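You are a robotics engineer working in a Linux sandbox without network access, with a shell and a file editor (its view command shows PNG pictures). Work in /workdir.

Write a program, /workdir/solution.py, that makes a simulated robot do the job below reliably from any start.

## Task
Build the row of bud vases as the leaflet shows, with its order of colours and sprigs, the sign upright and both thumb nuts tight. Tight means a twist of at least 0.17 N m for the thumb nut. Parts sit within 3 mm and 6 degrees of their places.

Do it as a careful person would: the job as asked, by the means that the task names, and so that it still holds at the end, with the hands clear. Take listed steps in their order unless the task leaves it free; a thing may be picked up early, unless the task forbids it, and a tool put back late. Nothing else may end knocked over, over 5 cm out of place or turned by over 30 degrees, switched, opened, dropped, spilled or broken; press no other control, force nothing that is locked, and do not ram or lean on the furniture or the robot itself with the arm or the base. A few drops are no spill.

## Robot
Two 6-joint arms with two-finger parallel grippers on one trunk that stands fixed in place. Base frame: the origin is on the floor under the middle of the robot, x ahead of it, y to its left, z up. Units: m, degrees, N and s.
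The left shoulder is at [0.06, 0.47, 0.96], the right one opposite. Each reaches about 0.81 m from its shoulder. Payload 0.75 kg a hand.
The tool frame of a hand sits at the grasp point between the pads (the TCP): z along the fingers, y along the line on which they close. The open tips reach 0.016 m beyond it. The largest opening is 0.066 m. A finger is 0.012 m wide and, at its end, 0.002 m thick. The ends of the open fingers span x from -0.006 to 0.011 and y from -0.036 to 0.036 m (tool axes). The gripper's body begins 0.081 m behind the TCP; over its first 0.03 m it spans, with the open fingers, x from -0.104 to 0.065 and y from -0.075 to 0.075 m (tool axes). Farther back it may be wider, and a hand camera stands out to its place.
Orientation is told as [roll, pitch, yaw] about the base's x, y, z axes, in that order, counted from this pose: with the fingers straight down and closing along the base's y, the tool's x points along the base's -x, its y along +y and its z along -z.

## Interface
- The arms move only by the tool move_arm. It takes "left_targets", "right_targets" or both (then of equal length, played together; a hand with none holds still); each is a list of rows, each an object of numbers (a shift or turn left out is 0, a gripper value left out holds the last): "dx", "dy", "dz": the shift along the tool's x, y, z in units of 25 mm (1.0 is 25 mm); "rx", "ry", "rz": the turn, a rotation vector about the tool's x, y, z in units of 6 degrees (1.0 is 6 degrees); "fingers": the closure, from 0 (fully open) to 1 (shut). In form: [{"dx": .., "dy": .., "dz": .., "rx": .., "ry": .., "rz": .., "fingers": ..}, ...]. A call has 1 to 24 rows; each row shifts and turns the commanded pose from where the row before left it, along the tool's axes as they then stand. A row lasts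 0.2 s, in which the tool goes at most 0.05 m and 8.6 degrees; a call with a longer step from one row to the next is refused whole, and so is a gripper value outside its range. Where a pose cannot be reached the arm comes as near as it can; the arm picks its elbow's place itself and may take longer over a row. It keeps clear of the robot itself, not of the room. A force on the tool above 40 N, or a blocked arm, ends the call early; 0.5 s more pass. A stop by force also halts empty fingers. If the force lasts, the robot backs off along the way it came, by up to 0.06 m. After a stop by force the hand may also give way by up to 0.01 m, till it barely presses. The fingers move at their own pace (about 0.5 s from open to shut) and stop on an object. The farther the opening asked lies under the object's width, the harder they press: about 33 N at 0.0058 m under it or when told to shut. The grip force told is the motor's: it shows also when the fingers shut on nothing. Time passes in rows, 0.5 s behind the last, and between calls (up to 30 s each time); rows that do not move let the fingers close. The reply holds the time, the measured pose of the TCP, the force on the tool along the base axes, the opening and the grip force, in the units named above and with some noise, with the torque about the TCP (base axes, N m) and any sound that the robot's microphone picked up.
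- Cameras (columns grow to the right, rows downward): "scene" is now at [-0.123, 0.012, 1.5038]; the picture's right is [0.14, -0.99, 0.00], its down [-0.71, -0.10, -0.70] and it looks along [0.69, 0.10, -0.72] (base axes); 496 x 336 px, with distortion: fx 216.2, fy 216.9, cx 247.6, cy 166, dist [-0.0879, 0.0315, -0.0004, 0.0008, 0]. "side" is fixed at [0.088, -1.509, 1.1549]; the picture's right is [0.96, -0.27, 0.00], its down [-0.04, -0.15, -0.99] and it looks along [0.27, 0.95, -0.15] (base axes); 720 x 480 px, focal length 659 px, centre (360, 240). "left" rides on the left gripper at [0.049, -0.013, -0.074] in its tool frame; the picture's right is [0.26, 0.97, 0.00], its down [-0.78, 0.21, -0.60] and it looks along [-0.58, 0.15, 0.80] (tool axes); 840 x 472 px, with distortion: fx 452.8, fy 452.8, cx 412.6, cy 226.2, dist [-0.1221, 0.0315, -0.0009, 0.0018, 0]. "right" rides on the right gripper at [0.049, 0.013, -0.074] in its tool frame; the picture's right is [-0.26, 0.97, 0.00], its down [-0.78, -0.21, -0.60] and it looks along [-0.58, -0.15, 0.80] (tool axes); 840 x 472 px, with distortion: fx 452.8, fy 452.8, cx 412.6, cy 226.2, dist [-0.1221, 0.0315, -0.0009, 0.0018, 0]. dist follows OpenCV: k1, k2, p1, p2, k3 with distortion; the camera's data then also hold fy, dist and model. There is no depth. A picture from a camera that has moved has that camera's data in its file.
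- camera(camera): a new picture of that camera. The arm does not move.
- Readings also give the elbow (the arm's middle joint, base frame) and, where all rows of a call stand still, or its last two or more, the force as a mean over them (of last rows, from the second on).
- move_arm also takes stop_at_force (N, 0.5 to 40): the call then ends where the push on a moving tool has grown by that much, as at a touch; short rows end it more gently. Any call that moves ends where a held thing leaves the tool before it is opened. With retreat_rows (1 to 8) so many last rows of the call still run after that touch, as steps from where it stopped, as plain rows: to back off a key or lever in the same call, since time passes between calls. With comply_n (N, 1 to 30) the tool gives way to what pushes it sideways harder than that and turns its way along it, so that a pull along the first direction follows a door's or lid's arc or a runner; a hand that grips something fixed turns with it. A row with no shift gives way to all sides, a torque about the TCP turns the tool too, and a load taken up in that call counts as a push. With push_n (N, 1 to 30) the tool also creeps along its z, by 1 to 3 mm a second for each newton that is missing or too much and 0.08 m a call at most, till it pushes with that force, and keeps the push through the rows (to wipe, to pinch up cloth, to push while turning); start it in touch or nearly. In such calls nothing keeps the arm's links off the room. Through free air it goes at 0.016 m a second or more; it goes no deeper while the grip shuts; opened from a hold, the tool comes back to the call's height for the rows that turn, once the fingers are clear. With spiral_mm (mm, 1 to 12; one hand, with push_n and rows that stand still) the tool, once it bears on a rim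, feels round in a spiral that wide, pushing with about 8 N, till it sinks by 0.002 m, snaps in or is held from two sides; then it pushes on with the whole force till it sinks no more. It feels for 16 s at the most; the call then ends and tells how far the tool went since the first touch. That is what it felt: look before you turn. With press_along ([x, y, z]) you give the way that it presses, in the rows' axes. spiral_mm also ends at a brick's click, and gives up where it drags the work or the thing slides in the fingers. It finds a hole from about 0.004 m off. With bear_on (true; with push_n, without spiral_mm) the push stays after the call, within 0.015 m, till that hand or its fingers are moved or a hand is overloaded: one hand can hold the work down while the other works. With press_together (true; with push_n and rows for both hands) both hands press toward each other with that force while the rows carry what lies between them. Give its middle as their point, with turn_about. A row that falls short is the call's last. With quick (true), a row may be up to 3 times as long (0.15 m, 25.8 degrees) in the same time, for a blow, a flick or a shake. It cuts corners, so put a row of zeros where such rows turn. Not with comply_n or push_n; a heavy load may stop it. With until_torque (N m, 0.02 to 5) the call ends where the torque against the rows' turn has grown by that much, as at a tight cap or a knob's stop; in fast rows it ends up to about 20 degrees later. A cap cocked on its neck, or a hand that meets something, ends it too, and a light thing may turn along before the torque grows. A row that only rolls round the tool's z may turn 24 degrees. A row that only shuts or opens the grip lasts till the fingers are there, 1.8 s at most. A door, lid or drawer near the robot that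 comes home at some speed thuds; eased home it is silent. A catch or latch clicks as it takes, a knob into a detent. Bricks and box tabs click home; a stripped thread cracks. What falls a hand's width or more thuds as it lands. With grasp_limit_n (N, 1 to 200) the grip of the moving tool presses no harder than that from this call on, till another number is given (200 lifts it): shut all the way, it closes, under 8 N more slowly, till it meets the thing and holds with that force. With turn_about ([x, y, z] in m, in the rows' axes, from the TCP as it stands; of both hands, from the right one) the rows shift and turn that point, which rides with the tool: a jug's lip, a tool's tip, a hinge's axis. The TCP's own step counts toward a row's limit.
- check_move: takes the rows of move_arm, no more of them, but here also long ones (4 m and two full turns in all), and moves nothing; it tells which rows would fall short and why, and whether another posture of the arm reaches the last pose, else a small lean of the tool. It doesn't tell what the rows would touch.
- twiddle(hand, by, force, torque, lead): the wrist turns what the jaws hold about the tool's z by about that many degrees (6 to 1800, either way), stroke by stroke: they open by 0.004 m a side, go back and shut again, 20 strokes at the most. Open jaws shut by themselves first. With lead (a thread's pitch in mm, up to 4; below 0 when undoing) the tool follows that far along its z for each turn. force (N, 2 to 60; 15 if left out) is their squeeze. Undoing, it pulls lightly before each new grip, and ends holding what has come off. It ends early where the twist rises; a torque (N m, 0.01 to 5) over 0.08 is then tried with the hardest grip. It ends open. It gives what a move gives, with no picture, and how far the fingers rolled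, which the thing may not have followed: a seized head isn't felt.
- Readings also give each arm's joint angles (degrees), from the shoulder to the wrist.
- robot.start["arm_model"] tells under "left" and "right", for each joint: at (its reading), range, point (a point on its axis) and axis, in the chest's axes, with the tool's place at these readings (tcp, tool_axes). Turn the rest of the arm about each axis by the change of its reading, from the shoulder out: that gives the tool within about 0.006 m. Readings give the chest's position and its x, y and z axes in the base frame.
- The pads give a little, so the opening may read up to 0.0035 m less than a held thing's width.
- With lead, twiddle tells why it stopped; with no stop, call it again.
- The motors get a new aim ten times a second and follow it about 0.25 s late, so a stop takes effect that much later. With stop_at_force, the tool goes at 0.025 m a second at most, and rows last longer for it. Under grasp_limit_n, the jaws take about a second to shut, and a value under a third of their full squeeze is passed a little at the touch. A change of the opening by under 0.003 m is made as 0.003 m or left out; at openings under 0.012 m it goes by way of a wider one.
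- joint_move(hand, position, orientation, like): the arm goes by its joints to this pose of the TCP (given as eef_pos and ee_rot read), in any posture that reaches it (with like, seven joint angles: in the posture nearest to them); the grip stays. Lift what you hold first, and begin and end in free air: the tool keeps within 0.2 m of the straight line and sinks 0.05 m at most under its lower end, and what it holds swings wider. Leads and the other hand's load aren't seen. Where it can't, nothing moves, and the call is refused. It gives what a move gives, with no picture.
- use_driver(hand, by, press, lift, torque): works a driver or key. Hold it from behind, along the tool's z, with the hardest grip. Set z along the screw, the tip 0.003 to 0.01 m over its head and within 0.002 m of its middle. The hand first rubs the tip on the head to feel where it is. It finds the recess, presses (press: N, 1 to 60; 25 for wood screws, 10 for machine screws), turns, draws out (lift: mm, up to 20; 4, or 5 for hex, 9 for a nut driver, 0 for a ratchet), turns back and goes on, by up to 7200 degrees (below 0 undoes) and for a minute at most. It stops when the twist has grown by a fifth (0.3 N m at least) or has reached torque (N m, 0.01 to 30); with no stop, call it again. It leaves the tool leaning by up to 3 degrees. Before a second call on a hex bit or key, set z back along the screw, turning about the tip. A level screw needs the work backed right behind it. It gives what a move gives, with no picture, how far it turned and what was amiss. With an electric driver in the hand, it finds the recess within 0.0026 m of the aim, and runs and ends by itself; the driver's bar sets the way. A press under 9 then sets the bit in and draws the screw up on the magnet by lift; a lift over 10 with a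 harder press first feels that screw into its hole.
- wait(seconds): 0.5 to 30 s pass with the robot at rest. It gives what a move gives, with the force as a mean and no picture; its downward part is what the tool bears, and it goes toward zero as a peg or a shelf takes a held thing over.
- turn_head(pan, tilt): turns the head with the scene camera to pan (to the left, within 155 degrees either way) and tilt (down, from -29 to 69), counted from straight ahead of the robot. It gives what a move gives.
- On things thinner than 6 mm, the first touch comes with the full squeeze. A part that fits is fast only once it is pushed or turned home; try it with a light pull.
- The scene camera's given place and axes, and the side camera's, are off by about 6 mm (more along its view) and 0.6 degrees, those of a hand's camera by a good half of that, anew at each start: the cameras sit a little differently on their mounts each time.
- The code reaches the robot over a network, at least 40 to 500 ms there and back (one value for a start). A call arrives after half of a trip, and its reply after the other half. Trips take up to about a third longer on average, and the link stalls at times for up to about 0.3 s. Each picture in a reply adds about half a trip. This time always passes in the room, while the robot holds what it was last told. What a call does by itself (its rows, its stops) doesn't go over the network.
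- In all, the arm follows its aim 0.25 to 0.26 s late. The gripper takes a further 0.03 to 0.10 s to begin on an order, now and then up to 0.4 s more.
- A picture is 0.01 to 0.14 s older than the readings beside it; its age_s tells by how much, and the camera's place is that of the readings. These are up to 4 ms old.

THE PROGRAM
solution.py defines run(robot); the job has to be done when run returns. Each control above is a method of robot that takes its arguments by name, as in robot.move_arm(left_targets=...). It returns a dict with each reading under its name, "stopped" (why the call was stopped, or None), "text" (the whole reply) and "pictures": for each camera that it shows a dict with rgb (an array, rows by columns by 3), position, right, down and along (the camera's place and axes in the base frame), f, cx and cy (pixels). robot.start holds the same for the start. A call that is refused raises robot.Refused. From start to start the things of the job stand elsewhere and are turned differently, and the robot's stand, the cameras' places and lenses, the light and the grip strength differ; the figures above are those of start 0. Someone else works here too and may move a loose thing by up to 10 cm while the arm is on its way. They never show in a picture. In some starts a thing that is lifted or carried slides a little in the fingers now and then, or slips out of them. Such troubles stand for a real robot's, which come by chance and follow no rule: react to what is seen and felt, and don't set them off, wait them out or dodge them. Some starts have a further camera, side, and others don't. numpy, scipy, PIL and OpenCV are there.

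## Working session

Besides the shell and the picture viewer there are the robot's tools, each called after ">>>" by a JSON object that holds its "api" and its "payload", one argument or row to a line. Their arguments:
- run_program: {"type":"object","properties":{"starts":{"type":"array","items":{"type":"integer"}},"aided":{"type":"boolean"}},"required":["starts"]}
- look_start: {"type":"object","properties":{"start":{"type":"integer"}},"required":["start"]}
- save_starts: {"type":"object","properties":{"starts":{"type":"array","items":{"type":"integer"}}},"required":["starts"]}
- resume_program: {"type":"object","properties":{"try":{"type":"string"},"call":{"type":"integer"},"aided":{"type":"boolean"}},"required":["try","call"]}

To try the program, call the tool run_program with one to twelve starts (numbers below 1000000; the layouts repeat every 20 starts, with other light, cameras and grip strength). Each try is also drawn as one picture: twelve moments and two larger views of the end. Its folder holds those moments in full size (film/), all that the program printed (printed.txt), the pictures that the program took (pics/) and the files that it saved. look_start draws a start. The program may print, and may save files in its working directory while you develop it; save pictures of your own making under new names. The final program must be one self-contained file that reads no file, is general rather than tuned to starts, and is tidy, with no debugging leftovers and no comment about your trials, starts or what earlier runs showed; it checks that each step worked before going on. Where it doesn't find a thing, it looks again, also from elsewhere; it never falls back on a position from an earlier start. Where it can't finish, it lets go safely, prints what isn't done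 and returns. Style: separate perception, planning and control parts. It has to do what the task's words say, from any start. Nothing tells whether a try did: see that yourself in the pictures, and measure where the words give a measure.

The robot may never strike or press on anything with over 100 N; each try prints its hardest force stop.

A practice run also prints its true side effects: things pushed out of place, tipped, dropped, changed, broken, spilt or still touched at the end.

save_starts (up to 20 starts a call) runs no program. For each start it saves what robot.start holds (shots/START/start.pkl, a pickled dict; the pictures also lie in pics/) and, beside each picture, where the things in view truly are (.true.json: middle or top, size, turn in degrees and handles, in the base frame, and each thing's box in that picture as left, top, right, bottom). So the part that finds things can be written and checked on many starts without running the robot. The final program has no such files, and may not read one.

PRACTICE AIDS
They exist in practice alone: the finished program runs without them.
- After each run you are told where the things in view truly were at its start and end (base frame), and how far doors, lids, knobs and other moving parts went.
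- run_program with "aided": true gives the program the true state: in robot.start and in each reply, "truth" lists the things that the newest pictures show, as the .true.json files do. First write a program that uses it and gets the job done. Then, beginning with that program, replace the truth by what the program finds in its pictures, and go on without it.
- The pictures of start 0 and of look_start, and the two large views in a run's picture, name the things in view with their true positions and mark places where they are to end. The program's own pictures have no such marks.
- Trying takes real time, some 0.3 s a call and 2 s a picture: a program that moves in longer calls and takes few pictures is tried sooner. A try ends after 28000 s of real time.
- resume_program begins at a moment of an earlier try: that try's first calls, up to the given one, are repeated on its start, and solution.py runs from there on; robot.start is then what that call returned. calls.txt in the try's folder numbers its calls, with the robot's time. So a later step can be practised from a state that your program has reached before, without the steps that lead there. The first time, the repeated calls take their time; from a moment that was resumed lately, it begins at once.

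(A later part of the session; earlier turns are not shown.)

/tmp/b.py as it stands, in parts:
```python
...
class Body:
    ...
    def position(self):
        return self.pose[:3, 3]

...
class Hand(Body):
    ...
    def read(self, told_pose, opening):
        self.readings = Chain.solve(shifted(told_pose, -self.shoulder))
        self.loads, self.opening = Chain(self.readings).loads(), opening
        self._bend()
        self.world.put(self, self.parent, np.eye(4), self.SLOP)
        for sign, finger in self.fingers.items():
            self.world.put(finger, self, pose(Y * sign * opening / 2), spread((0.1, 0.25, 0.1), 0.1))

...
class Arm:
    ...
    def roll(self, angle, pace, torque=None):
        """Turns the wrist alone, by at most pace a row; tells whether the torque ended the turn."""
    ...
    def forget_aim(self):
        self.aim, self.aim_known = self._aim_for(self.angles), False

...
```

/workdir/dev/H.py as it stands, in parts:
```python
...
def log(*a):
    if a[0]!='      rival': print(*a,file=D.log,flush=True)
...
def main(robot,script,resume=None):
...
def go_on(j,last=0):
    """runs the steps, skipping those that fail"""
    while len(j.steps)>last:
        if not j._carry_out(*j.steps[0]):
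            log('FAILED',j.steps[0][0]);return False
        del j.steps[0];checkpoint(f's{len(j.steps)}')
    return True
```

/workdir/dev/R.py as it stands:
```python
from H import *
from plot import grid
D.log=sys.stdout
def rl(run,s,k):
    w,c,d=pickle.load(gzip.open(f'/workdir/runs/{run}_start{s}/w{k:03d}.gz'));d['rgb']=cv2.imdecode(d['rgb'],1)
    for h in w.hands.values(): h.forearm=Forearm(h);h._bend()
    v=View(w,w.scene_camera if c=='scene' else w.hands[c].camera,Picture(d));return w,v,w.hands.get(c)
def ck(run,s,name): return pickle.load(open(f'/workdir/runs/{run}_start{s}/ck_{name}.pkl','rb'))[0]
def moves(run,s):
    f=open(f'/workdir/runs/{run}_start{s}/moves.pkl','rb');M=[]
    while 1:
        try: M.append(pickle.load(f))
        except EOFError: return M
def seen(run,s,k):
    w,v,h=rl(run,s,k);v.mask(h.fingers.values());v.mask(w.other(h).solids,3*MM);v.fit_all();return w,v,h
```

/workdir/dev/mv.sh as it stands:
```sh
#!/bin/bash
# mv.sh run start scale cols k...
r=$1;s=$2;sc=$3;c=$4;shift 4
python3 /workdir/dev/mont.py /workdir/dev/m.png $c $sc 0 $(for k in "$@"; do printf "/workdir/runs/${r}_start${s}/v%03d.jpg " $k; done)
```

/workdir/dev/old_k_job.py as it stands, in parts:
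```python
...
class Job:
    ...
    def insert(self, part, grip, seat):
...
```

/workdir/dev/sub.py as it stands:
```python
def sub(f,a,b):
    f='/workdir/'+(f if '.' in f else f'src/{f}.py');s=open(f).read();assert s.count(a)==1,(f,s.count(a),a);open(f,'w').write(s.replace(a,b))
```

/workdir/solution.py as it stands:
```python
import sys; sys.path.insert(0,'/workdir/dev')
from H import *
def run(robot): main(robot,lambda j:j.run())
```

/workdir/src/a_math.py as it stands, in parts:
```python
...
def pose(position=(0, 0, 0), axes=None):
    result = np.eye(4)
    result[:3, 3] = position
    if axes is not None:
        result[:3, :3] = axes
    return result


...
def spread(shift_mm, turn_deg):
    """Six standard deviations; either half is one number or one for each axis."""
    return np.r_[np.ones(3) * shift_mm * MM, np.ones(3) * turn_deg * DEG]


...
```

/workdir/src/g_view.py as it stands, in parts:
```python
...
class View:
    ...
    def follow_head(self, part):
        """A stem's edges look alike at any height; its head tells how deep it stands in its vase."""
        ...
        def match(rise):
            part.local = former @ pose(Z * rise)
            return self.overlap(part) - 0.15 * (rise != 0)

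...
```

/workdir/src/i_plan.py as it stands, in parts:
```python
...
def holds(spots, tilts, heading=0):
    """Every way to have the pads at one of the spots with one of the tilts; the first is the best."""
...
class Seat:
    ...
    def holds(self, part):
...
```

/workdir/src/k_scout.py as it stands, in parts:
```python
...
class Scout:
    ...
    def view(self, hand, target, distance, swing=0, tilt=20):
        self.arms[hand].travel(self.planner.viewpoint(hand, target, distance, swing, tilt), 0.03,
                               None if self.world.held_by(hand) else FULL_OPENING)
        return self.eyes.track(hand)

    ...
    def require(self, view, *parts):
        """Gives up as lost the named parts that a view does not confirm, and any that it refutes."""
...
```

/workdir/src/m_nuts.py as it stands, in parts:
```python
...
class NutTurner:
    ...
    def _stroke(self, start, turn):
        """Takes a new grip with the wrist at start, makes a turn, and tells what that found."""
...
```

```bash
cd /workdir && sed -n 1,75p src/i_plan.py; cat src/j_control.py | sed -n 60,208p
```

```text
# =====================================================================================
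# Planning: viewpoints, grips and routes
# =====================================================================================

PAD = np.array([0.003, 0, 0.010])  # where the fingers bear, in the tool's axes
APPROACH = 0.05                    # the straight way of the fingers to a part
HOVER = 0.016                      # how far above a seat a part arrives
ANY_TURN = tuple(range(0, 360, 15))
FINE_TURNS = tuple(range(0, 360, 4))
QUARTER_TURNS = (0, 90, 180, 270)


def hand_axes(heading, tilt):
    """Fingers down, then swung forward by tilt, with forward lying along heading."""
    return rotation(Z * heading) @ rotation(-Y * tilt) @ FINGERS_DOWN


@dataclass(eq=False)
class Hold:
    tool: np.ndarray  # in the part's axes
    cost: float
    wider: float = 0  # millimetres by which the part is wider there than where it is usually held


def holds(spots, tilts, heading=0):
    """Every way to have the pads at one of the spots with one of the tilts; the first is the best."""
    result = []
    for spot, tilt in itertools.product(spots, tilts):
        tool = pose(np.array(spot) * MM, hand_axes(heading * DEG, tilt * DEG)) @ pose(-PAD)
        off = length(np.subtract(spot, spots[0])) / 35
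        result.append(Hold(tool, ((tilt - tilts[0]) / 30) ** 2 + off + off ** 2))
    return result


def makeshifts(heights, tilts, wider=0):
    """Holds, tilted either way, that only serve to turn a part over or to draw it nearer."""
    spots = [(0, 0, height) for height in heights]
    return [Hold(hold.tool, 4, wider) for hold in holds(spots, (*tilts, *np.negative(tilts)))]


def endwise(height):
    """Holds by both ends, for a short part that has rolled up against something."""
    return [Hold(pose(Z * height * MM, rotation(X * turn * DEG) @ FINGERS_DOWN) @ pose(-PAD), 6)
            for turn in (90, -90)]


@dataclass
class Handling:
    """How a kind of part is gripped, in millimetres, newtons and degrees, in its own axes."""
    width: float
    openings: tuple            # to come to it, and to leave it
    force: float
    play: float                # how far it may slide down and still be held well
    turns: tuple               # those about its upright axis that leave it as good as before
    holds: list
    makeshifts: list = ()
    feet: tuple = ((0, 0, 0),)
    shut: float = 0            # the opening asked for, which spares a thin part the full squeeze

    @property
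    def slim(self):
        """The camera of the hand that holds such a part cannot tell how it lies."""
        return self.width < 10


HANDLING = {
    "post": Handling(18, (36, 36), 30, 11, QUARTER_TURNS, holds([(0, 0, 66)], (15, 0, 30, 45, 60)),
                     makeshifts((62, 40), (50, 65, 90))),
    "vase": Handling(17.6, (34, 34), 20, 8, ANY_TURN, holds([(0, 0, 82)], (25, 15, 35, 45, 55, 65)),
                     makeshifts((80,), (45, 65, 90, 125)) + makeshifts((44, 16), (55, 90, 120), 22)),
    "sign": Handling(5, (26, 12), 35, 6, (0, 180), holds([(0, 0, 27)], (8, 0, 15, 22, 30), 90),
                     feet=((0, 33, 0), (0, -33, 0))),
    "rail": Handling(38, (54, 54), 60, 4, (0, 180),
                     holds([(0, y, 8) for y in (-54, -70, -86, 0)], (35, 20, 30, 40, 45, 50), 90),
                     feet=((0, 177, 0), (0, -177, 0))),
        return (self.weights * self._terms(loads, senses)).sum(1) * DEG

    def learn(self, loads, senses, misses, noise):
        self.loosen(0.03)
        for k in np.flatnonzero(senses):
            terms = self._terms(loads, senses)[k]
            share = self.covariances[k] @ terms
            gain = share / (terms @ share + noise ** 2)
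            self.weights[k] += gain * np.clip(misses[k] / DEG, -0.8, 0.8)
            self.covariances[k] -= np.outer(gain, share)

    def loosen(self, degrees):
        self.covariances[:, 0, 0] += degrees ** 2

    @staticmethod
    def _terms(loads, senses):
        return np.c_[np.ones(6), loads, senses, senses * np.abs(loads)]


class Arm:
    STIFFNESS = np.array([43, 265, 227, 78, 60, 10.4])  # N m for a radian
    ROW_UNITS = spread(25, 6)
    ROW_GRAIN = spread(0.1, 0.1)
    ROW_KEYS = ("dx", "dy", "dz", "rx", "ry", "rz")
    ROWS_A_CALL = 24

    def __init__(self, link, planner, hand):
        self.link, self.planner, self.hand, self.side = link, planner, hand, hand.side
        self.aim, self.aim_known = link.told_pose(self.side), False
        self.lead = Lead()
        link.arms.append(self)

    @property
    def angles(self):
        return self.hand.chain.angles

    @property
    def squeeze(self):
        return self.link.readings[f"{self.side}_grasp_force"]

    @property
    def twist(self):
        """The torque with which the wrist turns forward, its own friction included."""
        return -float(self.link.readings[f"{self.side}_wrist_torque"] @ self.hand.pose[:3, 2])

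    def travel(self, goal, margin=0.02, opening=None):
        if not self.aim_known:
            self.take_aim()
        path = None if goal is None else self.planner.route(self.hand, goal, margin)
        if path is None:
            raise Setback(f"the {self.side} hand has no clear way")
        self.follow(path, opening)
        if length(goal[:3, 3] - self.hand.position) > 0.025:
            self.forget_aim()
            raise Setback(f"the {self.side} hand did not get where it was sent")

    def slide(self, goal, step=0.01, **options):
        self.follow(self.planner.straight(self.hand, self.hand.pose, goal, step), **options)

    def settle(self, goal, tolerance, points=(PAD,), tries=6):
        """Nudges the hand till points given in its axes are within tolerance of their places."""
        far_misses = 0
        for _ in range(tries):
            misses = carry(goal, points) - carry(self.hand.pose, points)
            if np.linalg.norm(misses * (1, 1, 0.6), axis=1).max() < tolerance:
                return
            self.slide(goal)
            far_misses = far_misses + 1 if length(goal[:3, 3] - self.hand.position) > 4 * MM else 0
            if far_misses == 3:
                raise Setback(f"something holds the {self.side} hand up")

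    def follow(self, path, opening=None, push=None):
        """Drives through true joint angles; push, a force on the work, marks a move in touch."""
        aims, last, senses = [], self.angles, np.zeros(6)
        for angles in path:
            steps = angles - last
            moved = np.abs(steps) > 0.04 * DEG
            senses, last = np.where(moved, np.sign(steps), senses), np.where(moved, angles, last)
            aims.append(self._aim_for(angles, senses, push))
        self._send(aims + aims[-1:], opening, len(aims) // 2)
        if push is None:
            noise = 0.13 + 0.05 * np.abs(steps).max() / DEG
            self.lead.learn(self.hand.loads, senses, path[-1] - self.angles, noise)

    def roll(self, angle, pace, torque=None):
        """Turns the wrist alone, by at most pace a row; tells whether the torque ended the turn."""
        options = {} if torque is None else {"until_torque": torque}
        count = int(abs(angle) / pace) + 1
        step = round(angle / count / DEG, 1) * DEG
        rows = [{"rz": step / self.ROW_UNITS[5]}] * count
        self.aim = self.aim @ level_pose(0, 0, 0, step * count)
        return self._play(rows, **options)

    def press(self, force):
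        self.slide(shifted(self.hand.pose, -Z * 0.5 * MM), push=-Z * force)

    def set_fingers(self, opening, force=None):
        """First aims so that the hand stays where it is and presses on nothing."""
        options = {} if force is None else {"grasp_limit_n": force}
        self._send([self._aim_for(self.angles)] * (4 if force is None else 7), opening, 2, **options)

    def take_aim(self):
        """Rows count on from the robot's own aim, which only a move to a named pose tells."""
        aim = self._aim_for(self.angles)
        turn = Rotation.from_matrix(aim[:3, :3] @ FINGERS_DOWN).as_euler("xyz", degrees=True)
        self.link.call("joint_move", hand=self.side, position=aim[:3, 3].tolist(),
                       orientation=turn.tolist(), like=self.link.readings[f"{self.side}_joint angles"])
        self.aim, self.aim_known = aim, True

    def forget_aim(self):
        self.aim, self.aim_known = self._aim_for(self.angles), False

    def _aim_for(self, angles, senses=np.zeros(6), push=None):
        chain = Chain(angles)
        loads = Chain(angles - self.hand.errors[:6]).loads()
        lead = self.lead.predict(loads, senses)
        if push is not None:
            lead += push @ chain.jacobian(carry(chain.tool, PAD))[:3] / self.STIFFNESS
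        return shifted(Chain(angles - self.hand.misreading(loads) + lead).tool, self.hand.shoulder)

    def _send(self, aims, opening=None, opening_row=0, **options):
        rows = []
        for aim in aims:
            start, gap = self.aim, difference(aim, self.aim)
            count = int(max(length(gap[:3]) / 0.048, length(gap[3:]) / (8.2 * DEG))) + 1
            for k in range(count):
                step = difference(inverse(self.aim) @ blend(start, aim, (k + 1) / count), np.eye(4))
                step = np.rint(step / self.ROW_GRAIN) * self.ROW_GRAIN
                rows.append(dict(zip(self.ROW_KEYS, (step / self.ROW_UNITS).round(7).tolist())))
                self.aim = self.aim @ displaced(np.eye(4), step)
        if opening is not None:
            rows[opening_row]["fingers"] = float(np.clip(1 - opening / FULL_OPENING, 0, 1))
        for first in range(0, len(rows), self.ROWS_A_CALL):
            self._play(rows[first:first + self.ROWS_A_CALL], **options)

    def _play(self, rows, **options):
        """Tells whether the torque asked for ended the rows; any other stop is a setback."""
        reply = self.link.call("move_arm", **{f"{self.side}_targets": rows}, **options)
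        stopped = reply["stopped"]
        if not stopped and "out of reach" in reply["text"]:
            stopped = f"the {self.side} arm fell short"
        if stopped:
            for arm in self.link.arms:
                arm.forget_aim()
            if "torque grew" not in stopped:
                raise Setback(stopped.split(";")[0])
        return bool(stopped)
```

```bash
cd /workdir && sed -n 75,84p src/i_plan.py; sed -n 132,160p src/i_plan.py; grep '^final' runs/045_start*/log.txt | sed -E 's/.*start([0-9]+).*vase\([^)]*\) sprig/\1 sprig/' ; dev/mv.sh 045 195 0.75 2 212 213 214 215
```

```text
                     feet=((0, 177, 0), (0, -177, 0))),
    "nut": Handling(24, (36, 36), 60, 4, ANY_TURN, holds([(-2, 0, 9.5)], (0,)),
                    makeshifts((12,), (25, 40, 50)) + makeshifts((8,), (90,))
                    + makeshifts((4,), (130, 140, 165)) + endwise(9)),
    # Steeper fingers would wedge against a sprig's head as they close.
    "sprig": Handling(4, (14, 14), 8, 25, FINE_TURNS, holds([(-1, 0, 108)], (75, 68, 62, 57, 53, 50)),
                      makeshifts((60, 90, 115), (50, 90, 125)), shut=1.8),
}


def seats_by_leaflet(world):
    def at(*place):
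        return pose(np.array(place) * MM)

    base, seats = world.base, {}
    post_foot, vase_foot = BASE_HEIGHT - SOCKET_DEPTH, BASE_HEIGHT - SEAT_DEPTH
    for post, nut, y in zip(world.posts, world.nuts, SOCKET_YS):
        seats[post] = Seat(base, at(ROW_X, y, post_foot), SOCKET_DEPTH, 8)
        seats[nut] = Seat(post, at(0, 0, POST_SHOULDER + RAIL_HEIGHT), NUT_TRAVEL)
    for vase, y in zip(world.vases, SEAT_YS):
        seats[vase] = Seat(base, at(ROW_X, y, vase_foot), SEAT_DEPTH, 4)
    for sprig, k in zip(world.sprigs, itertools.chain(*SPRIG_SEATS.values())):
        seats[sprig] = Seat(world.vases[k], at(0, 0, VASE_FLOOR), VASE_HEIGHT - VASE_FLOOR, slack=16)
    # The sign goes in leaning forward, which keeps the knuckles off the vases behind it.
    seats[world.sign] = Seat(base, at(SLOT_X, 0, BASE_HEIGHT - SLOT_DEPTH), SLOT_DEPTH, 5, lean=-4)
    shoulders = post_foot + POST_SHOULDER
    seats[world.rail] = Seat(base, at(ROW_X, 0, shoulders), vase_foot + VASE_HEIGHT - shoulders, 5)
    return seats


def backed(tool, distance):
    return tool @ pose(-Z * distance)


@cache
def gripper_points(opening):
    """Points over the gripper's outside, in the tool's axes."""
    points = []
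    for sign in (1, -1):
190 sprig(-0.2 2.5) sprig(-0.2 1.9) sprig(-0.2 1.5) sprig(-0.4 2.9) sprig(-0.2 3.2) sprig(-0.1 1.1) sign(-0.2 1.0) rail(0.4 0.4)
191 sprig(-0.2 1.2) sprig(-0.2 2.1) sprig(-0.1 3.7) sprig(-0.2 0.7) sprig(-0.3 1.7) sprig(0.0 2.8) sign(-0.2 0.9) rail(0.5 0.9)
192 sprig(-0.1 3.4) sprig(-0.1 3.4) sprig(-0.0 2.7) sprig(-0.2 1.5) sprig(-0.2 2.5) sprig(-0.1 2.3) sign(-0.2 0.7) rail(0.5 1.3)
193 sprig(-0.2 1.2) sprig(-0.5 3.2) sprig(-0.1 1.1) sprig(-0.5 0.4) sprig(-0.1 0.3) sprig(-0.1 0.7) sign(-0.3 0.2) rail(0.4 1.4)
194 sprig(-0.2 2.0) sprig(-0.3 0.8) sprig(-0.2 0.4) sprig(-0.2 1.0) sprig(-0.2 1.7) sprig(-0.0 3.7) sign(-0.2 0.7) rail(0.5 1.6)
195 sprig(-0.1 2.6) sprig(-0.1 1.2) sprig(-0.1 3.6) sprig(24.4 7.4) sprig(-0.3 1.6) sprig(0.0 2.0) sign(-0.3 0.4) rail(0.7 1.6)
196 sprig(-0.1 2.2) sprig(-0.1 1.3) sprig(-0.1 1.7) sprig(-0.2 0.6) sprig(-0.1 0.5) sprig(-0.0 3.0) sign(-0.2 1.1) rail(0.5 1.4)
197 sprig(-0.2 1.2) sprig(-0.2 1.0) sprig(-0.2 0.1) sprig(-0.3 1.8) sprig(-0.1 0.9) sprig(-0.2 1.5) sign(-0.2 0.7) rail(0.5 0.9)
198 sprig(-0.2 0.5) sprig(-0.2 3.5) sprig(-0.2 2.0) sprig(-0.2 1.4) sprig(0.6 2.6) sprig(-0.1 3.8) sign(-0.2 1.0) rail(0.6 1.5)
199 sprig(-0.1 0.3) sprig(-0.1 3.6) sprig(-0.1 3.3) sprig(-0.2 1.2) sprig(-0.2 0.8) sprig(-0.1 1.2) sign(-0.2 0.9) rail(0.5 1.2)
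200 sprig(-0.2 0.7) sprig(-0.2 3.2) sprig(-0.1 2.6) sprig(-0.1 3.2) sprig(-0.3 2.2) sprig(-0.0 4.2) sign(-0.3 0.4) rail(0.5 1.2)
201 sprig(-0.1 2.2) sprig(-0.0 4.7) sprig(-0.4 3.9) sprig(-0.2 0.5) sprig(-0.1 0.4) sprig(-0.1 1.6) sign(-0.2 0.6) rail(0.4 1.3)
```

View /workdir/dev/m.png

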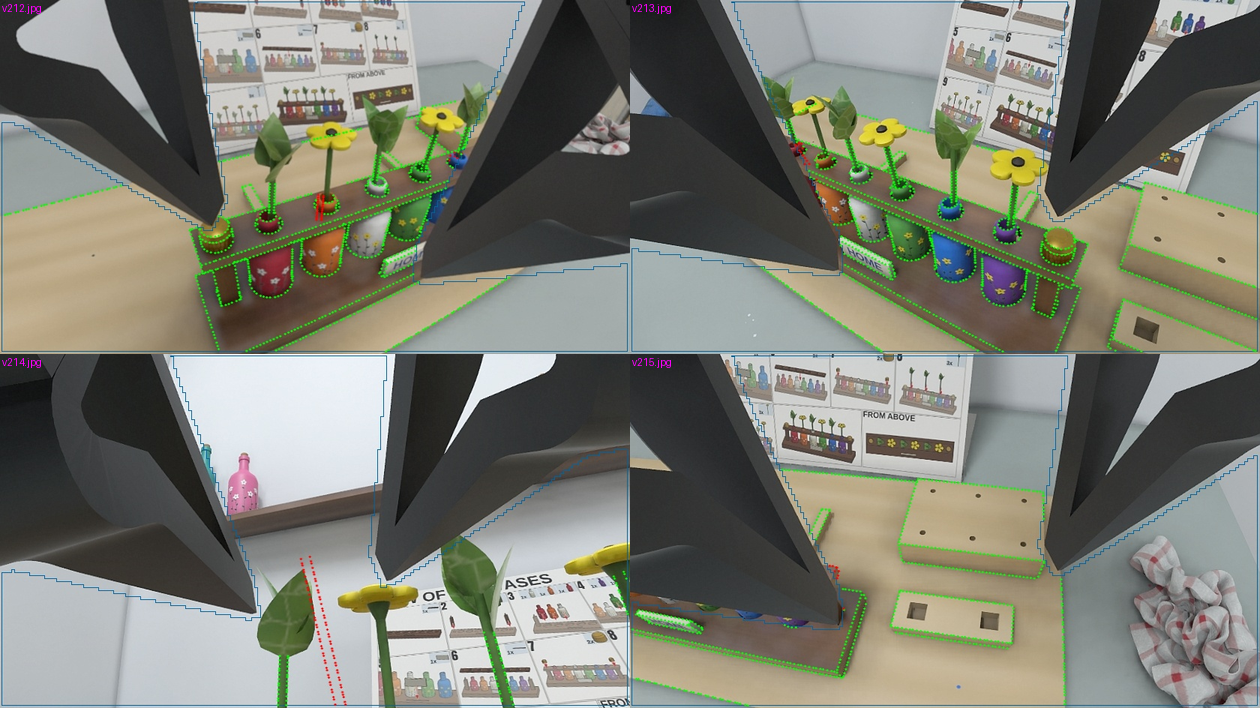

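```bash
cd /workdir/dev && cat > j1.py <<'EOF'
from sub import sub
sub('g_view','''    def follow_head(self, part):
        """A stem's edges look alike at any height; its head tells how deep it stands in its vase."""
        if part.parent not in self.world.vases or self.evidence[part].samples < 20:
            return
        former = part.local
''','''    def follow_sprig(self, part):
        """Finds how a sprig leans in its vase, and by its head, how deep it stands."""
        vase = part.parent
        if vase not in self.world.vases or self.evidence[part].samples < 12:
            return
        if not self.evidence[part].confirms:
            self.world.put(part, vase, pose(Z * VASE_FLOOR * MM), spread((2, 2, 0), (4, 4, 0)),
                           vase.at(0, 0, VASE_HEIGHT))
            self.fit([part])
        if self.evidence[part].confirms and self.evidence[part].samples >= 20:
            self._follow_head(part)

    def _follow_head(self, part):
        former = part.local
''')
sub('k_scout','''                view.fit([part])
                if view.evidence[part].convinces''','''                view.fit([part])
                view.follow_sprig(part)
                if view.evidence[part].convinces''')
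sub('k_scout','''            if view.evidence[part].refutes:
                return False
            view.follow_head(part)
''','''            view.follow_sprig(part)
            if view.evidence[part].refutes:
                return False
''')
sub('l_handler','view.follow_head(part)','view.follow_sprig(part)')
sub('n_job','view.follow_head(sprig)','view.follow_sprig(sprig)')
EOF
python3 j1.py && cat > j2.py <<'EOF'
from R import *
import re,sys
for d in sorted(glob.glob('/workdir/runs/037_start*')+glob.glob('/workdir/runs/045_start*')):
    run=d.split('/')[-1][:3];s=d.split('start')[1];L=open(d+'/log.txt').read().split('\n');last=None;ks=[]
    for l in L:
        m=re.match(r'  v(\d+) ',l)
        if m: last=int(m[1])
        if l.startswith('final') and not ks: ks+=[last-1,last]
    for k in ks:
        w,v,h=seen(run,s,k);row=[]
        for p in sorted(w.sprigs,key=lambda p:-p.position[1]):
            z=p.local[2,3];c=v.evidence[p].confirms;v.follow_sprig(p);e=v.evidence[p]
            row.append(f"{'' if c else '~'}{'' if e.confirms else '!'}{e.samples},{e.edges*100:.0f},{e.colour*100:.0f}"+(f'^{(p.local[2,3]-z)*1e3:.0f}' if abs(p.local[2,3]-z)>2e-3 else ''))
        print(s,k,*[f'{r:13}' for r in row],flush=True)
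EOF
python3 j2.py
```

```text
178 208 28,86,76      35,83,76      24,84,87      32,79,72      22,84,80      ~!0,0,94     
178 209 12,89,86      30,86,74      23,89,88      34,73,76      27,75,85      36,78,89     
179 214 28,80,81      35,81,79      25,81,88      33,78,76      22,80,86      ~!0,0,50     
179 215 17,73,78      29,83,74      23,89,92      33,72,82      26,75,86      36,77,90     
180 209 27,78,76      35,79,77      25,88,88      32,84,75      21,85,85      ~!0,0,17     
180 210 ~!0,0,50      29,83,71      23,89,90      33,76,75      24,74,85      40,86,54^65  
181 198 27,77,77      35,82,78      24,85,85      33,81,77      ~!0,0,50      ~!0,0,50     
181 199 ~!0,0,50      30,83,71      23,82,86      32,75,71      26,71,83      35,78,89     
182 198 28,78,77      34,81,76      24,81,85      33,81,75      ~!11,73,82    ~!0,0,50     
182 199 ~!0,0,50      29,81,69      23,86,92      34,76,76      25,77,86      36,77,91     
183 218 28,80,78      35,83,77      25,73,86      32,82,76      ~!11,80,79    ~!0,0,50     
183 219 17,74,82      29,80,76      23,85,90      34,73,77      25,68,86      36,82,88     
184 206 27,79,76      32,78,77      24,72,88      31,82,76      ~!0,0,92      ~!0,0,50     
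184 207 ~!0,0,92      30,82,72      23,86,92      32,72,73      26,76,86      36,77,91     
185 227 26,76,75      34,79,78      24,88,88      32,83,73      22,81,81      ~!0,0,50     
185 228 20,71,75      30,79,70      24,88,90      34,76,77      26,76,81      35,76,87     
186 209 27,81,76      36,82,78      24,89,86      33,83,75      21,80,79      ~!0,0,50     
186 210 ~!0,0,92      29,86,73      23,89,90      33,75,75      26,75,87      36,79,90     
187 202 27,75,80      34,81,78      25,74,87      32,80,73      22,81,79      ~!0,0,50     
187 203 20,76,80      29,88,79      23,85,91      34,78,79      26,85,84      36,81,90     
189 196 28,77,75      34,81,73      24,87,82      32,80,80      22,79,80      ~!0,0,96     
189 197 ~!0,0,86      30,87,72      22,85,87      34,81,86      26,78,83      36,75,89     
190 205 27,78,80      34,83,80      25,84,91      33,78,76      21,75,84      ~!0,0,50     
190 206 20,72,79      30,86,72      23,85,91      33,75,75      25,78,77      37,79,89     
191 204 27,79,78      34,81,74      25,78,88      33,81,73      22,81,82      ~!0,0,50     
191 205 ~!0,0,50      30,79,74      23,84,89      33,73,78      27,72,84      36,77,88     
192 200 28,80,76      35,82,76      25,89,89      33,81,74      22,85,80      18,90,91     
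192 201 ~!0,0,50      29,83,73      23,90,93      33,76,82      27,73,85      38,84,91     
193 207 28,81,78      32,73,74      25,72,81      32,80,74      22,76,75      ~!0,0,50     
193 208 ~!0,0,94      30,77,76      22,88,90      34,73,74      26,77,81      35,79,87     
194 199 26,75,82      35,82,78      24,78,82      31,81,72      22,81,79      ~!0,0,50     
194 200 ~!0,0,96      30,82,75      23,85,86      34,75,77      26,81,82      34,77,90     
195 212 26,72,80      ~34,76,84     25,86,86      32,73,77      21,80,86      ~!0,0,50     
195 213 17,84,79      ~30,86,78^-24 24,82,85      34,73,83      26,78,84      36,80,89     
196 278 26,80,78      35,89,74      26,74,88      32,73,76      21,80,84      ~!0,0,50     
196 279 ~!0,0,50      32,80,75      23,88,91      34,75,82      26,75,86      36,81,88     
197 205 28,83,75      34,84,76      24,84,81      32,74,82      22,72,75      ~!0,0,50     
197 206 ~!0,0,50      29,83,73      24,88,89      34,75,82      25,74,79      36,81,90     
198 205 26,75,76      35,79,75      24,89,87      31,81,80      21,76,83      ~!0,0,50     
198 206 19,75,84      30,83,72      23,89,89      34,74,78      25,80,85      35,80,85     
199 199 28,82,79      32,80,79      25,85,89      33,78,76      21,80,84      ~!0,0,50     
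199 200 ~!0,0,97      30,83,72      23,89,90      33,70,86      27,76,86      37,77,88     
200 198 28,78,75      34,42,43      23,89,89      32,83,74      20,80,86      ~!0,0,50     
200 199 ~!0,0,50      31,42,30      22,89,88      34,73,75      26,83,84      37,83,86     
201 205 26,75,79      35,79,76      24,41,46      32,78,76      ~22,76,76     ~!0,0,50     
201 206 ~!1,90,93     31,81,76      22,43,36      34,78,83      ~26,74,87     36,80,90     
```

```bash
cd /workdir/dev && cat > j3.py <<'EOF'
from sub import sub
sub('g_view','''        if not self.evidence[part].confirms:
            self.world.put(part, vase''','''        if self.evidence[part].edges < 0.6:
            self.world.put(part, vase''')
sub('n_job','''            self.scout.require(view)
            for sprig in self.world.sprigs:
                view.follow_sprig(sprig)
''','''            for sprig in self.world.sprigs:
                view.follow_sprig(sprig)
            in_sight = {sprig for sprig in self.world.sprigs if view.evidence[sprig].samples >= 20}
            self.scout.require(view, *(in_sight - self.scout.cleared))
''')
EOF
python3 j3.py; python3 i1.py; awk '/^== s8/{f=1} /^== s7/{f=0} f' ../runs/045_start196/log.txt | grep -E 'stroke|twists|gap|SETB|^#' | sed -E 's/rail.*//; s/the commanded.*//' | cut -c1-110 | awk '/stroke/{printf "\n"} {printf "%s", $0}' | sed -E 's/ +/ /g' | cut -c1-200 | head -70
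```

```text
178 L33 R33 13 5 *19 |L 5 *22
179 L27 R27 9 19 15 5 *30 |L 2 22 5 6 *13
180 L33 R33 21 1 *22 |L 16 7 *25
181 L23 R23 19 7 *24 |L 2 *10
182 L33 R33 21 10 *31 |L -5 *28
183 L33 R33 6 *27 |L 17 *27
184 L33 R33 15 8 *27 |L 6 *33
185 L33 R33 *26 |L 10 *27
186 L32 R32 21 -6 20 27 |L -7 *24
187 L33 R33 19 -1 *30 |L *28
188 L30 R0
189 L33 R33 30 |L *24
188 L30 R30 *28 |L 11 18 6 14 28
190 L33 R33 18 *30 |L -2 *23
191 L33 R33 2 10 *19 |L 3 22 4 *17
192 L32 R32 -5 10 27 |L 20 8 *28
193 L33 R33 2 21 10 9 *27 |L *25
194 L33 R33 22 -1 *27 |L 9 *36
195 L24 R24 19 9 *22 |L *31
196 L21 R21 10 2 *15 |L 12 12 -2 17 12 2 18 9 -2 16 17 11 2 14 11 4 13 19 4 11 *18
197 L33 R33 10 *22 |L 1 *30
198 L25 R25 18 -2 *24 |L 6 27
199 L24 R24 7 9 *14 |L 1 *18
200 L33 R33 2 *31 |L 1 *24
201 L28 R28 14 4 *25 |L 1 8 2 *30
142 [-0.09  0.21 -0.09 -0.06 -0.03 -0.72 -0.    0.66  0.99  1.   -0.5 ]
depth [(17, 38, np.float64(0.16), np.float64(0.5)), (19, 39, np.float64(0.15), np.float64(0.28)), (19.4, 33, np.float64(0.14), np.float64(0.33)), (19.8, 21, np.float64(0.12), np.float64(0.0)), (20.2, 10, np.float64(0.16), np.float64(0.2))]
x [(-3, 13, np.float64(0.19), np.float64(0.54)), (0, 16, np.float64(0.13), np.float64(0.25)), (0.6, 46, np.float64(0.14), np.float64(0.3)), (1.2, 45, np.float64(0.15), np.float64(0.27)), (1.8, 22, np.float64(0.13), np.float64(0.27))]
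open [(0.02, 27, np.float64(0.26), np.float64(0.93)), (0.0221, 14, np.float64(0.22), np.float64(0.36)), (0.0224, 24, np.float64(0.17), np.float64(0.38)), (0.0227, 53, np.float64(0.09), np.float64(0.08)), (0.0231, 24, np.float64(0.07), np.float64(0.0))]

 stroke (3.6 0.2) (1.2 0.2 19.3) 0.0232 
 stroke (2.8 0.2) (0.6 -0.5 20.3) 0.0224 
 stroke (1.8 0.2) (1.5 -0.0 19.6) 0.023 
 stroke (1.0 0.2) (2.0 -0.0 19.4) 0.0232 #734 move_arm stopped in row 14 (left hand): the torque grew by the amount asked; 
 stroke (0.3 0.2) (1.1 0.4 19.3) 0.0224 twists 0.26 False 0.32 0.12 0.0232
 stroke (0.6 0.2) (0.7 0.3 19.6) 0.023 twists 0.26 False 0.32 0.12 0.0222
 stroke (0.5 0.2) (-0.1 -0.2 19.3) 0.0232 twists 0.24 False 0.15 -0.02 0.0232
 stroke (0.5 0.2) (0.8 0.1 19.5) 0.0226 twists 0.24 False 0.38 0.17 0.0232
 stroke (0.5 0.1) (1.3 0.3 19.5) 0.0232 twists 0.22 False 0.32 0.12 0.0222
 stroke (0.6 0.1) (1.3 -0.4 19.7) 0.0232 twists 0.22 False 0.19 0.02 0.0232
 stroke (0.5 0.2) (0.6 0.0 20.1) 0.0224 twists 0.2 False 0.39 0.18 0.0232
 stroke (0.5 0.2) (0.3 0.1 20.0) 0.0232 twists 0.2 False 0.28 0.09 0.0224
 stroke (0.4 0.1) (0.6 0.1 19.1) 0.0232 twists 0.18 False 0.15 -0.02 0.0232
 stroke (0.3 0.2) (1.7 -0.1 19.7) 0.0222 twists 0.18 False 0.37 0.16 0.0232 gap (0.6 0.2)SETBACK tighten the left nut the nut is not tight, and is seen 0.6 mm above the 
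 stroke (0.7 0.2) (0.5 0.2 19.5) 0.0234 #828 move_arm stopped in row 6 (left hand): the torque grew by the amount asked; 
 stroke (0.6 0.3) (0.8 0.1 19.1) 0.0226 twists 0.26 False 0.38 0.17 0.023
 stroke (0.5 0.3) (0.6 0.4 19.0) 0.0232 twists 0.26 False 0.31 0.11 0.0222
 stroke (0.5 0.3) (1.2 -0.1 19.7) 0.023 twists 0.24 False 0.2 0.02 0.0232
 stroke (0.5 0.4) (2.1 -0.2 20.3) 0.0222 twists 0.24 False 0.34 0.14 0.0232
 stroke (0.3 0.4) (1.3 0.1 19.6) 0.0232 twists 0.22 False 0.31 0.11 0.0222
 stroke (0.4 0.4) (0.7 -0.3 19.4) 0.023 twists 0.22 False 0.22 0.04 0.0232
 stroke (0.4 0.4) (1.3 0.1 19.1) 0.0226 twists 0.2 False 0.33 0.13 0.0232
 stroke (0.5 0.4) (1.4 0.4 19.9) 0.0232 twists 0.2 False 0.41 0.19 0.0222
 stroke (0.4 0.4) (1.0 -0.1 19.1) 0.023 twists 0.18 False 0.22 0.04 0.0232
 stroke (0.3 0.4) (1.0 0.2 19.4) 0.0226 twists 0.18 False 0.31 0.11 0.023 gap (0.6 0.5)SETBACK tighten the left nut the nut is not tight, and is seen 0.6 mm above the 
 stroke (0.8 0.5) (0.2 0.2 20.1) 0.0234 #929 move_arm stopped in row 18 (left hand): the held thing left the tool; SETBACK tighten the left nut stopped in row 18 (left hand): the held thing left the t
 stroke (0.6 0.4) (1.8 -0.1 19.8) 0.0234 #945 move_arm stopped in row 24 (left hand): the held thing left the tool; SETBACK tighten the left nut stopped in row 24 (left hand): the held thing left the 
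 stroke (0.8 0.4) (2.9 -0.5 19.5) 0.0234 
 stroke (0.4 0.5) (0.7 0.4 18.2) 0.0219 #968 move_arm stopped in row 5 (left hand): the torque grew by the amount asked; twists 0.26 True 0.4 0.18 0.0219 gap (0.5 0.5)
```

```bash
cd /workdir/dev && cat > j4.py <<'EOF'
from sub import sub
sub('m_nuts','''        self.arm, self.drags = None, []
''','''        self.arm, self.drags = None, []
        # The fingers turn the nut hardest from one of its flats, so each grip comes at a new angle.
        self.grip_angles = ((17 * k % 45 - 30) * DEG for k in itertools.count())
''')
sub('m_nuts','''            twist = next((twist for twist, start in zip(self.TWISTS, itertools.cycle((-10, -25, 5)))
                          if self._stroke(start * DEG, partial(self._twist_to, twist))), 0)
''','''            twist = next((twist for twist, start in zip(self.TWISTS, self.grip_angles)
                          if self._stroke(start, partial(self._twist_to, twist))), 0)
''')
sub('m_nuts','''        self.grip_angles = ((17 * k % 45 - 30) * DEG for k in itertools.count())
''','''        self.grip_angles = itertools.cycle([(17 * k % 45 - 30) * DEG for k in range(45)])
''')
sub('m_nuts','self.arm.roll(13 * DEG, 2 * DEG, twist)','self.arm.roll(15 * DEG, 2 * DEG, twist)')
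sub('i_plan','holds([(-2, 0, 9.5)], (0,))','holds([(-2, 0, 9)], (0,))')
EOF
python3 j4.py; python3 - <<'EOF'
import pickle,itertools
try: pickle.dumps(itertools.cycle([1,2])); print('cycle pickles')
except Exception as e: print(e)
EOF
grep -n "def finger_shape" -A14 ../src/*.py; cat S.py; grep -h '^== s[987] ' ../runs/045_start{196,199,195}/log.txt ../runs/037_start181/log.txt
```

```text
cycle pickles
../src/c_kinematics.py:32:def finger_shape(sign):
../src/c_kinematics.py-33-    tip, root, knuckle, heel = finger_sections(sign)
../src/c_kinematics.py-34-    faces = unit(np.cross(root - tip, np.roll(root, -1, axis=0) - tip)) * sign
../src/c_kinematics.py-35-    shape = Shape(0.7).hull([*tip, *root]).hull([*root, *knuckle, *heel])
../src/c_kinematics.py-36-    for k in range(4):
../src/c_kinematics.py-37-        shape.line(tip[k], tip[k] + 0.85 * (root[k] - tip[k]), faces[k], faces[k - 1])
../src/c_kinematics.py-38-    return shape.line(tip[0], tip[1], faces[0], Z)
../src/c_kinematics.py-39-
../src/c_kinematics.py-40-
../src/c_kinematics.py-41-def gripper_shape():
../src/c_kinematics.py-42-    shape = Shape()
../src/c_kinematics.py-43-    for low, high in GRIPPER_BLOCKS:
../src/c_kinematics.py-44-        shape.hull(lattice(*zip(low, high)))
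../src/c_kinematics.py-45-    return shape
../src/c_kinematics.py-46-
"""loads the src parts into this namespace, with drawing helpers"""
import glob,pickle,sys,os,time,json
for f in sorted(glob.glob('/workdir/src/*.py')): exec(compile(open(f).read(),f,'exec'))
np.set_printoptions(suppress=True,linewidth=220,precision=2)
def overlay(view,sc=1,flip=True,bodies=None):
    im=((view.picture.rgb[...,::-1]/255.)**.75*255).astype(np.uint8)
    e=cv2.morphologyEx(view.picture.free,cv2.MORPH_GRADIENT,np.ones((2,2)));im[e>0]=(160,100,0)
    im=cv2.resize(im,None,fx=sc,fy=sc,interpolation=cv2.INTER_CUBIC if sc>1 else cv2.INTER_AREA)
    B=bodies or view.world.things();s=view._sample(B,5/sc)
    for u,o in zip(s.pixels,s.owners):
        ev=view.evidence.get(B[o],Evidence())
        cv2.circle(im,tuple(np.rint(((u+.5)*sc-.5)*8).astype(int)),7,(0,255,0) if ev.confirms else (0,0,255),-1,cv2.LINE_AA,3)
    return np.ascontiguousarray(im[::-1,::-1]) if flip and view.camera.name!='scene' else im
def evtext(view): return ' '.join(f"{b.name.replace(' vase','').replace(' ','')[:6]}:{e.samples},{e.edges*100:.0f},{e.colour*100:.0f}" for b,e in view.evidence.items() if e.samples)
== s9 call 614 t 1402.0
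== s8 call 689 t 1563.6
== s7 call 974 t 2100.8
== s9 call 459 t 1038.8
== s8 call 528 t 1185.7
== s7 call 590 t 1336.0
== s9 call 562 t 1260.4
== s8 call 634 t 1430.8
== s7 call 698 t 1584.1
== s9 call 510 t 1319.8
== s8 call 587 t 1514.3
== s7 call 658 t 1699.0<stdin>:2: DeprecationWarning: Pickle, copy, and deepcopy support will be removed from itertools in Python 3.14.
```

```bash
cd /workdir; cat > dev/nutr.py <<'EOF'
import sys; sys.path.insert(0,'/workdir/dev')
from H import *
def go(j):
    for _,a in j.steps:
        t=getattr(a,'__self__',None)
        if isinstance(t,NutTurner): t.grip_angles=itertools.cycle([(17*k%45-30)*DEG for k in range(45)])
    for a in j.scout.arms.values(): a.forget_aim()
    go_on(j,7)
def run(robot): main(robot,go,('045','s9'))
EOF
cp dev/nutr.py solution.py
```

```text
(no output)
```

>>> {"api": "resume_program", "payload": {
  "try": "045_start196",
  "call": 614
}}

```text
start 196: the program ran to its end; ended at 1702 s after 123 calls; force stops 0; side effects: none; picture: runs/046_start196/film.png
truly, at the start (base frame, m): vase stand base middle [0.449, 0.017, 0.761], turned -91.0 degrees; square post middle [0.481, -0.248, 0.799], turned -91.0 degrees; square post middle [0.479, -0.328, 0.799], turned -91.0 degrees; red bud vase middle [0.578, 0.27, 0.796], turned -91.0 degrees; money plant sprig middle [0.644, -0.243, 0.835], turned -91.0 degrees; orange bud vase middle [0.493, 0.272, 0.796], turned -41.0 degrees; yellow silk flower middle [0.568, -0.237, 0.824], turned -91.0 degrees; white bud vase middle [0.579, 0.335, 0.796], turned 9.0 degrees; money plant sprig middle [0.643, -0.303, 0.835], turned -91.0 degrees; green bud vase middle [0.495, 0.401, 0.796], turned 59.0 degrees; yellow silk flower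 middle [0.568, -0.297, 0.824], turned -91.0 degrees; blue bud vase middle [0.579, 0.4, 0.796], turned 109.0 degrees; money plant sprig middle [0.643, -0.363, 0.835], turned -91.0 degrees; purple bud vase middle [0.494, 0.336, 0.796], turned 159.0 degrees; yellow silk flower middle [0.567, -0.357, 0.824], turned -91.0 degrees; neck rail middle [0.579, 0.015, 0.768], turned -91.0 degrees
truly, at the end (base frame, m): vase stand base middle [0.448, 0.018, 0.761], turned -91.0 degrees; square post middle [0.463, 0.194, 0.805], turned 87.0 degrees; square post middle [0.458, -0.16, 0.805], turned -93.0 degrees; red bud vase middle [0.462, 0.152, 0.811], turned -126.0 degrees; money plant sprig middle [0.645, -0.243, 0.835], turned -91.0 degrees; orange bud vase middle [0.462, 0.098, 0.811], turned -56.0 degrees; yellow silk flower middle [0.568, -0.237, 0.824], turned -91.0 degrees; white bud vase middle [0.46, 0.045, 0.811], turned -38.0 degrees; money plant sprig middle [0.644, -0.303, 0.835], turned -90.0 degrees; green bud vase middle [0.46, -0.01, 0.811], turned 51.0 degrees; yellow silk flower middle [0.567, -0.297, 0.824], turned -91.0 degrees; blue bud vase middle [0.459, -0.064, 0.811], turned 82.0 degrees; money plant sprig middle [0.643, -0.363, 0.835], turned -91.0 degrees; purple bud vase middle [0.459, -0.118, 0.811], turned -171.0 degrees; yellow silk flower middle [0.566, -0.357, 0.824], turned -91.0 degrees; neck rail middle [0.461, 0.016, 0.843], turned -91.0 degrees
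a nut is tight: it took 0.26 N m
a nut is tight: it took 0.26 N m
```

```bash
cd /workdir && cat > dev/tw.sh <<'EOF'
#!/bin/bash
# tw.sh rundir : nut strokes
grep -E 'stroke|twists|gap|SETB|^#|^== s|Error|Trace' $1/log.txt | sed -E 's/rail.*//; s/the commanded.*//; s/move_arm stopped in//; s/the torque grew.*/TQ/' | cut -c1-90 | awk '/stroke/{printf "\n"} {printf "%s", $0}' | sed -E 's/ +/ /g' | cut -c1-170; echo
EOF
chmod +x dev/tw.sh; dev/tw.sh runs/046_start196
```

```text
 stroke (3.8 0.5) (1.8 -0.4 18.0) 0.022 
 stroke (3.1 0.6) (2.4 -0.8 18.4) 0.023 
 stroke (2.1 0.6) (2.1 -0.7 18.7) 0.0234 
 stroke (1.3 0.6) (1.3 -0.9 17.6) 0.0226 #657 row 11 (right hand): TQ
 stroke (0.9 0.6) (1.4 0.4 17.8) 0.022 #667 row 5 (right hand): TQ twists 0.26 True 0.37 0.16 0.0224 gap (0.7 0.6)== s8 call 673 t 1537.7
 stroke (3.6 0.2) (0.3 0.0 19.9) 0.0232 
 stroke (2.5 0.2) (0.9 -0.4 19.3) 0.0226 
 stroke (1.8 0.2) (0.9 -0.3 19.2) 0.023 
 stroke (0.9 0.2) (1.2 0.4 20.2) 0.0232 #716 row 13 (left hand): TQ
 stroke (0.4 0.1) (1.1 0.4 17.9) 0.023 twists 0.26 False 0.43 0.21 0.0219
 stroke (0.6 0.1) (1.5 0.4 18.7) 0.022 #731 row 4 (left hand): TQ twists 0.26 True 0.51 0.27 0.022 gap (0.5 0.1)== s7 call 737 t 1701.3
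```

>>> {"api": "resume_program", "payload": {
  "try": "045_start199",
  "call": 459
}}

```text
start 199: the program ran to its end; ended at 1353 s after 145 calls; force stops 0; side effects: none; picture: runs/047_start199/film.png
truly, at the start (base frame, m): vase stand base middle [0.457, 0.022, 0.761], turned -90.0 degrees; square post middle [0.492, -0.243, 0.799], turned -90.0 degrees; square post middle [0.492, -0.323, 0.799], turned -90.0 degrees; red bud vase middle [0.582, 0.277, 0.796], turned -90.0 degrees; money plant sprig middle [0.656, -0.235, 0.835], turned -90.0 degrees; orange bud vase middle [0.497, 0.277, 0.796], turned -40.0 degrees; yellow silk flower middle [0.58, -0.231, 0.824], turned -90.0 degrees; white bud vase middle [0.582, 0.342, 0.796], turned 10.0 degrees; money plant sprig middle [0.656, -0.295, 0.835], turned -90.0 degrees; green bud vase middle [0.497, 0.407, 0.796], turned 60.0 degrees; yellow silk flower middle [0.58, -0.291, 0.824], turned -90.0 degrees; blue bud vase middle [0.582, 0.407, 0.796], turned 110.0 degrees; money plant sprig middle [0.656, -0.355, 0.835], turned -90.0 degrees; purple bud vase middle [0.497, 0.342, 0.796], turned 160.0 degrees; yellow silk flower middle [0.58, -0.351, 0.824], turned -90.0 degrees; neck rail middle [0.587, 0.022, 0.768], turned -90.0 degrees
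truly, at the end (base frame, m): vase stand base middle [0.456, 0.022, 0.761], turned -90.0 degrees; square post middle [0.468, 0.199, 0.805], turned 88.0 degrees; square post middle [0.467, -0.155, 0.805], turned -93.0 degrees; red bud vase middle [0.468, 0.157, 0.811], turned -133.0 degrees; money plant sprig middle [0.656, -0.235, 0.835], turned -90.0 degrees; orange bud vase middle [0.468, 0.102, 0.811], turned -69.0 degrees; yellow silk flower middle [0.579, -0.23, 0.824], turned -90.0 degrees; white bud vase middle [0.468, 0.049, 0.811], turned -35.0 degrees; money plant sprig middle [0.656, -0.295, 0.835], turned -90.0 degrees; green bud vase middle [0.467, -0.005, 0.811], turned -31.0 degrees; yellow silk flower middle [0.579, -0.29, 0.824], turned -90.0 degrees; blue bud vase middle [0.468, -0.06, 0.811], turned 20.0 degrees; money plant sprig middle [0.656, -0.355, 0.835], turned -90.0 degrees; purple bud vase middle [0.467, -0.113, 0.811], turned 41.0 degrees; yellow silk flower middle [0.579, -0.35, 0.824], turned -90.0 degrees; neck rail middle [0.468, 0.021, 0.843], turned -90.0 degrees
a nut is tight: it took 0.22 N m
a nut is tight: it took 0.26 N m
```

```bash
cd /workdir; dev/tw.sh runs/047_start199; ls runs | tail -3
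```

```text
 stroke (3.8 0.8) (-0.2 -0.3 19.0) 0.023 
 stroke (3.0 0.9) (0.3 0.9 20.0) 0.0232 
 stroke (1.7 1.1) (0.1 -0.4 20.6) 0.0221 
 stroke (0.9 1.1) (1.8 -0.8 18.2) 0.023 #498 row 9 (right hand): TQ
 stroke (1.1 1.0) (2.8 1.2 19.3) 0.0221 twists 0.26 False 0.32 0.12 0.0232
 stroke (0.8 1.0) (1.0 0.8 18.8) 0.0232 twists 0.26 False 0.28 0.09 0.0227
 stroke (0.7 1.0) (1.9 0.6 18.4) 0.0227 twists 0.24 False 0.39 0.18 0.023
 stroke (0.8 1.0) (0.8 0.6 19.5) 0.0227 twists 0.24 False 0.29 0.1 0.0232
 stroke (0.7 1.0) (1.1 0.9 19.8) 0.0232 twists 0.22 False 0.32 0.12 0.0221
 stroke (0.9 1.0) (0.9 0.5 19.9) 0.0224 #544 row 3 (right hand): TQ twists 0.22 True 0.34 0.14 0.0221 gap (0.6 0.9)== s8 call 550 t 1214.9
 stroke (3.5 0.5) (-0.3 0.5 18.7) 0.0232 
 stroke (2.4 0.4) (0.6 -0.2 17.9) 0.0221 
 stroke (1.5 0.5) (-0.1 0.4 18.8) 0.023 
 stroke (0.8 0.4) (1.4 0.3 19.5) 0.0232 #590 row 7 (left hand): TQ
 stroke (0.4 0.5) (1.6 0.3 18.0) 0.0227 twists 0.26 False 0.56 0.3 0.0221 gap (0.7 0.4)== s7 call 604 t 1352.6

045_start201
046_start196
047_start199
```

```bash
cd /workdir && grep '^== s[12] ' runs/045_start195/log.txt; cat > solution.py <<'EOF'
import sys; sys.path.insert(0,'/workdir/dev')
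from H import *
def go(j):
    for a in j.scout.arms.values(): a.forget_aim()
    j.run()
def run(robot): main(robot,go,('045','s1'))
EOF
```

```text
== s2 call 881 t 2008.1
== s1 call 917 t 2092.6
```

>>> {"api": "resume_program", "payload": {
  "try": "045_start195",
  "call": 917
}}

```text
start 195: the program ran to its end; ended at 2148 s after 15 calls; force stops 0; side effects: none; picture: runs/048_start195/film.png
truly, at the start (base frame, m): vase stand base middle [0.457, 0.022, 0.761], turned -90.0 degrees; square post middle [0.492, -0.243, 0.799], turned -90.0 degrees; square post middle [0.492, -0.323, 0.799], turned -90.0 degrees; red bud vase middle [0.582, 0.277, 0.796], turned -90.0 degrees; money plant sprig middle [0.656, -0.235, 0.835], turned -90.0 degrees; orange bud vase middle [0.497, 0.277, 0.796], turned -40.0 degrees; yellow silk flower middle [0.58, -0.23, 0.824], turned -90.0 degrees; white bud vase middle [0.582, 0.342, 0.796], turned 10.0 degrees; money plant sprig middle [0.656, -0.295, 0.835], turned -90.0 degrees; green bud vase middle [0.497, 0.407, 0.796], turned 60.0 degrees; yellow silk flower middle [0.58, -0.29, 0.824], turned -90.0 degrees; blue bud vase middle [0.582, 0.407, 0.796], turned 110.0 degrees; money plant sprig middle [0.656, -0.355, 0.835], turned -90.0 degrees; purple bud vase middle [0.497, 0.342, 0.796], turned 160.0 degrees; yellow silk flower middle [0.58, -0.35, 0.824], turned -90.0 degrees; neck rail middle [0.587, 0.022, 0.768], turned -90.0 degrees
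truly, at the end (base frame, m): vase stand base middle [0.457, 0.021, 0.761], turned -90.0 degrees; square post middle [0.47, 0.198, 0.805], turned 87.0 degrees; square post middle [0.469, -0.156, 0.805], turned -93.0 degrees; red bud vase middle [0.47, 0.156, 0.811], turned -116.0 degrees; money plant sprig middle [0.476, -0.065, 0.855], turned -49.0 degrees; orange bud vase middle [0.47, 0.103, 0.811], turned -69.0 degrees; yellow silk flower middle [0.469, -0.116, 0.845], turned -69.0 degrees; white bud vase middle [0.47, 0.049, 0.811], turned -49.0 degrees; money plant sprig middle [0.471, 0.047, 0.856], turned -93.0 degrees; green bud vase middle [0.47, -0.005, 0.811], turned -34.0 degrees; yellow silk flower middle [0.467, -0.005, 0.845], turned 156.0 degrees; blue bud vase middle [0.47, -0.06, 0.811], turned 2.0 degrees; money plant sprig middle [0.468, 0.149, 0.856], turned -139.0 degrees; purple bud vase middle [0.469, -0.113, 0.811], turned 39.0 degrees; yellow silk flower middle [0.473, 0.101, 0.845], turned -176.0 degrees; neck rail middle [0.47, 0.021, 0.843], turned -90.0 degrees
done
```

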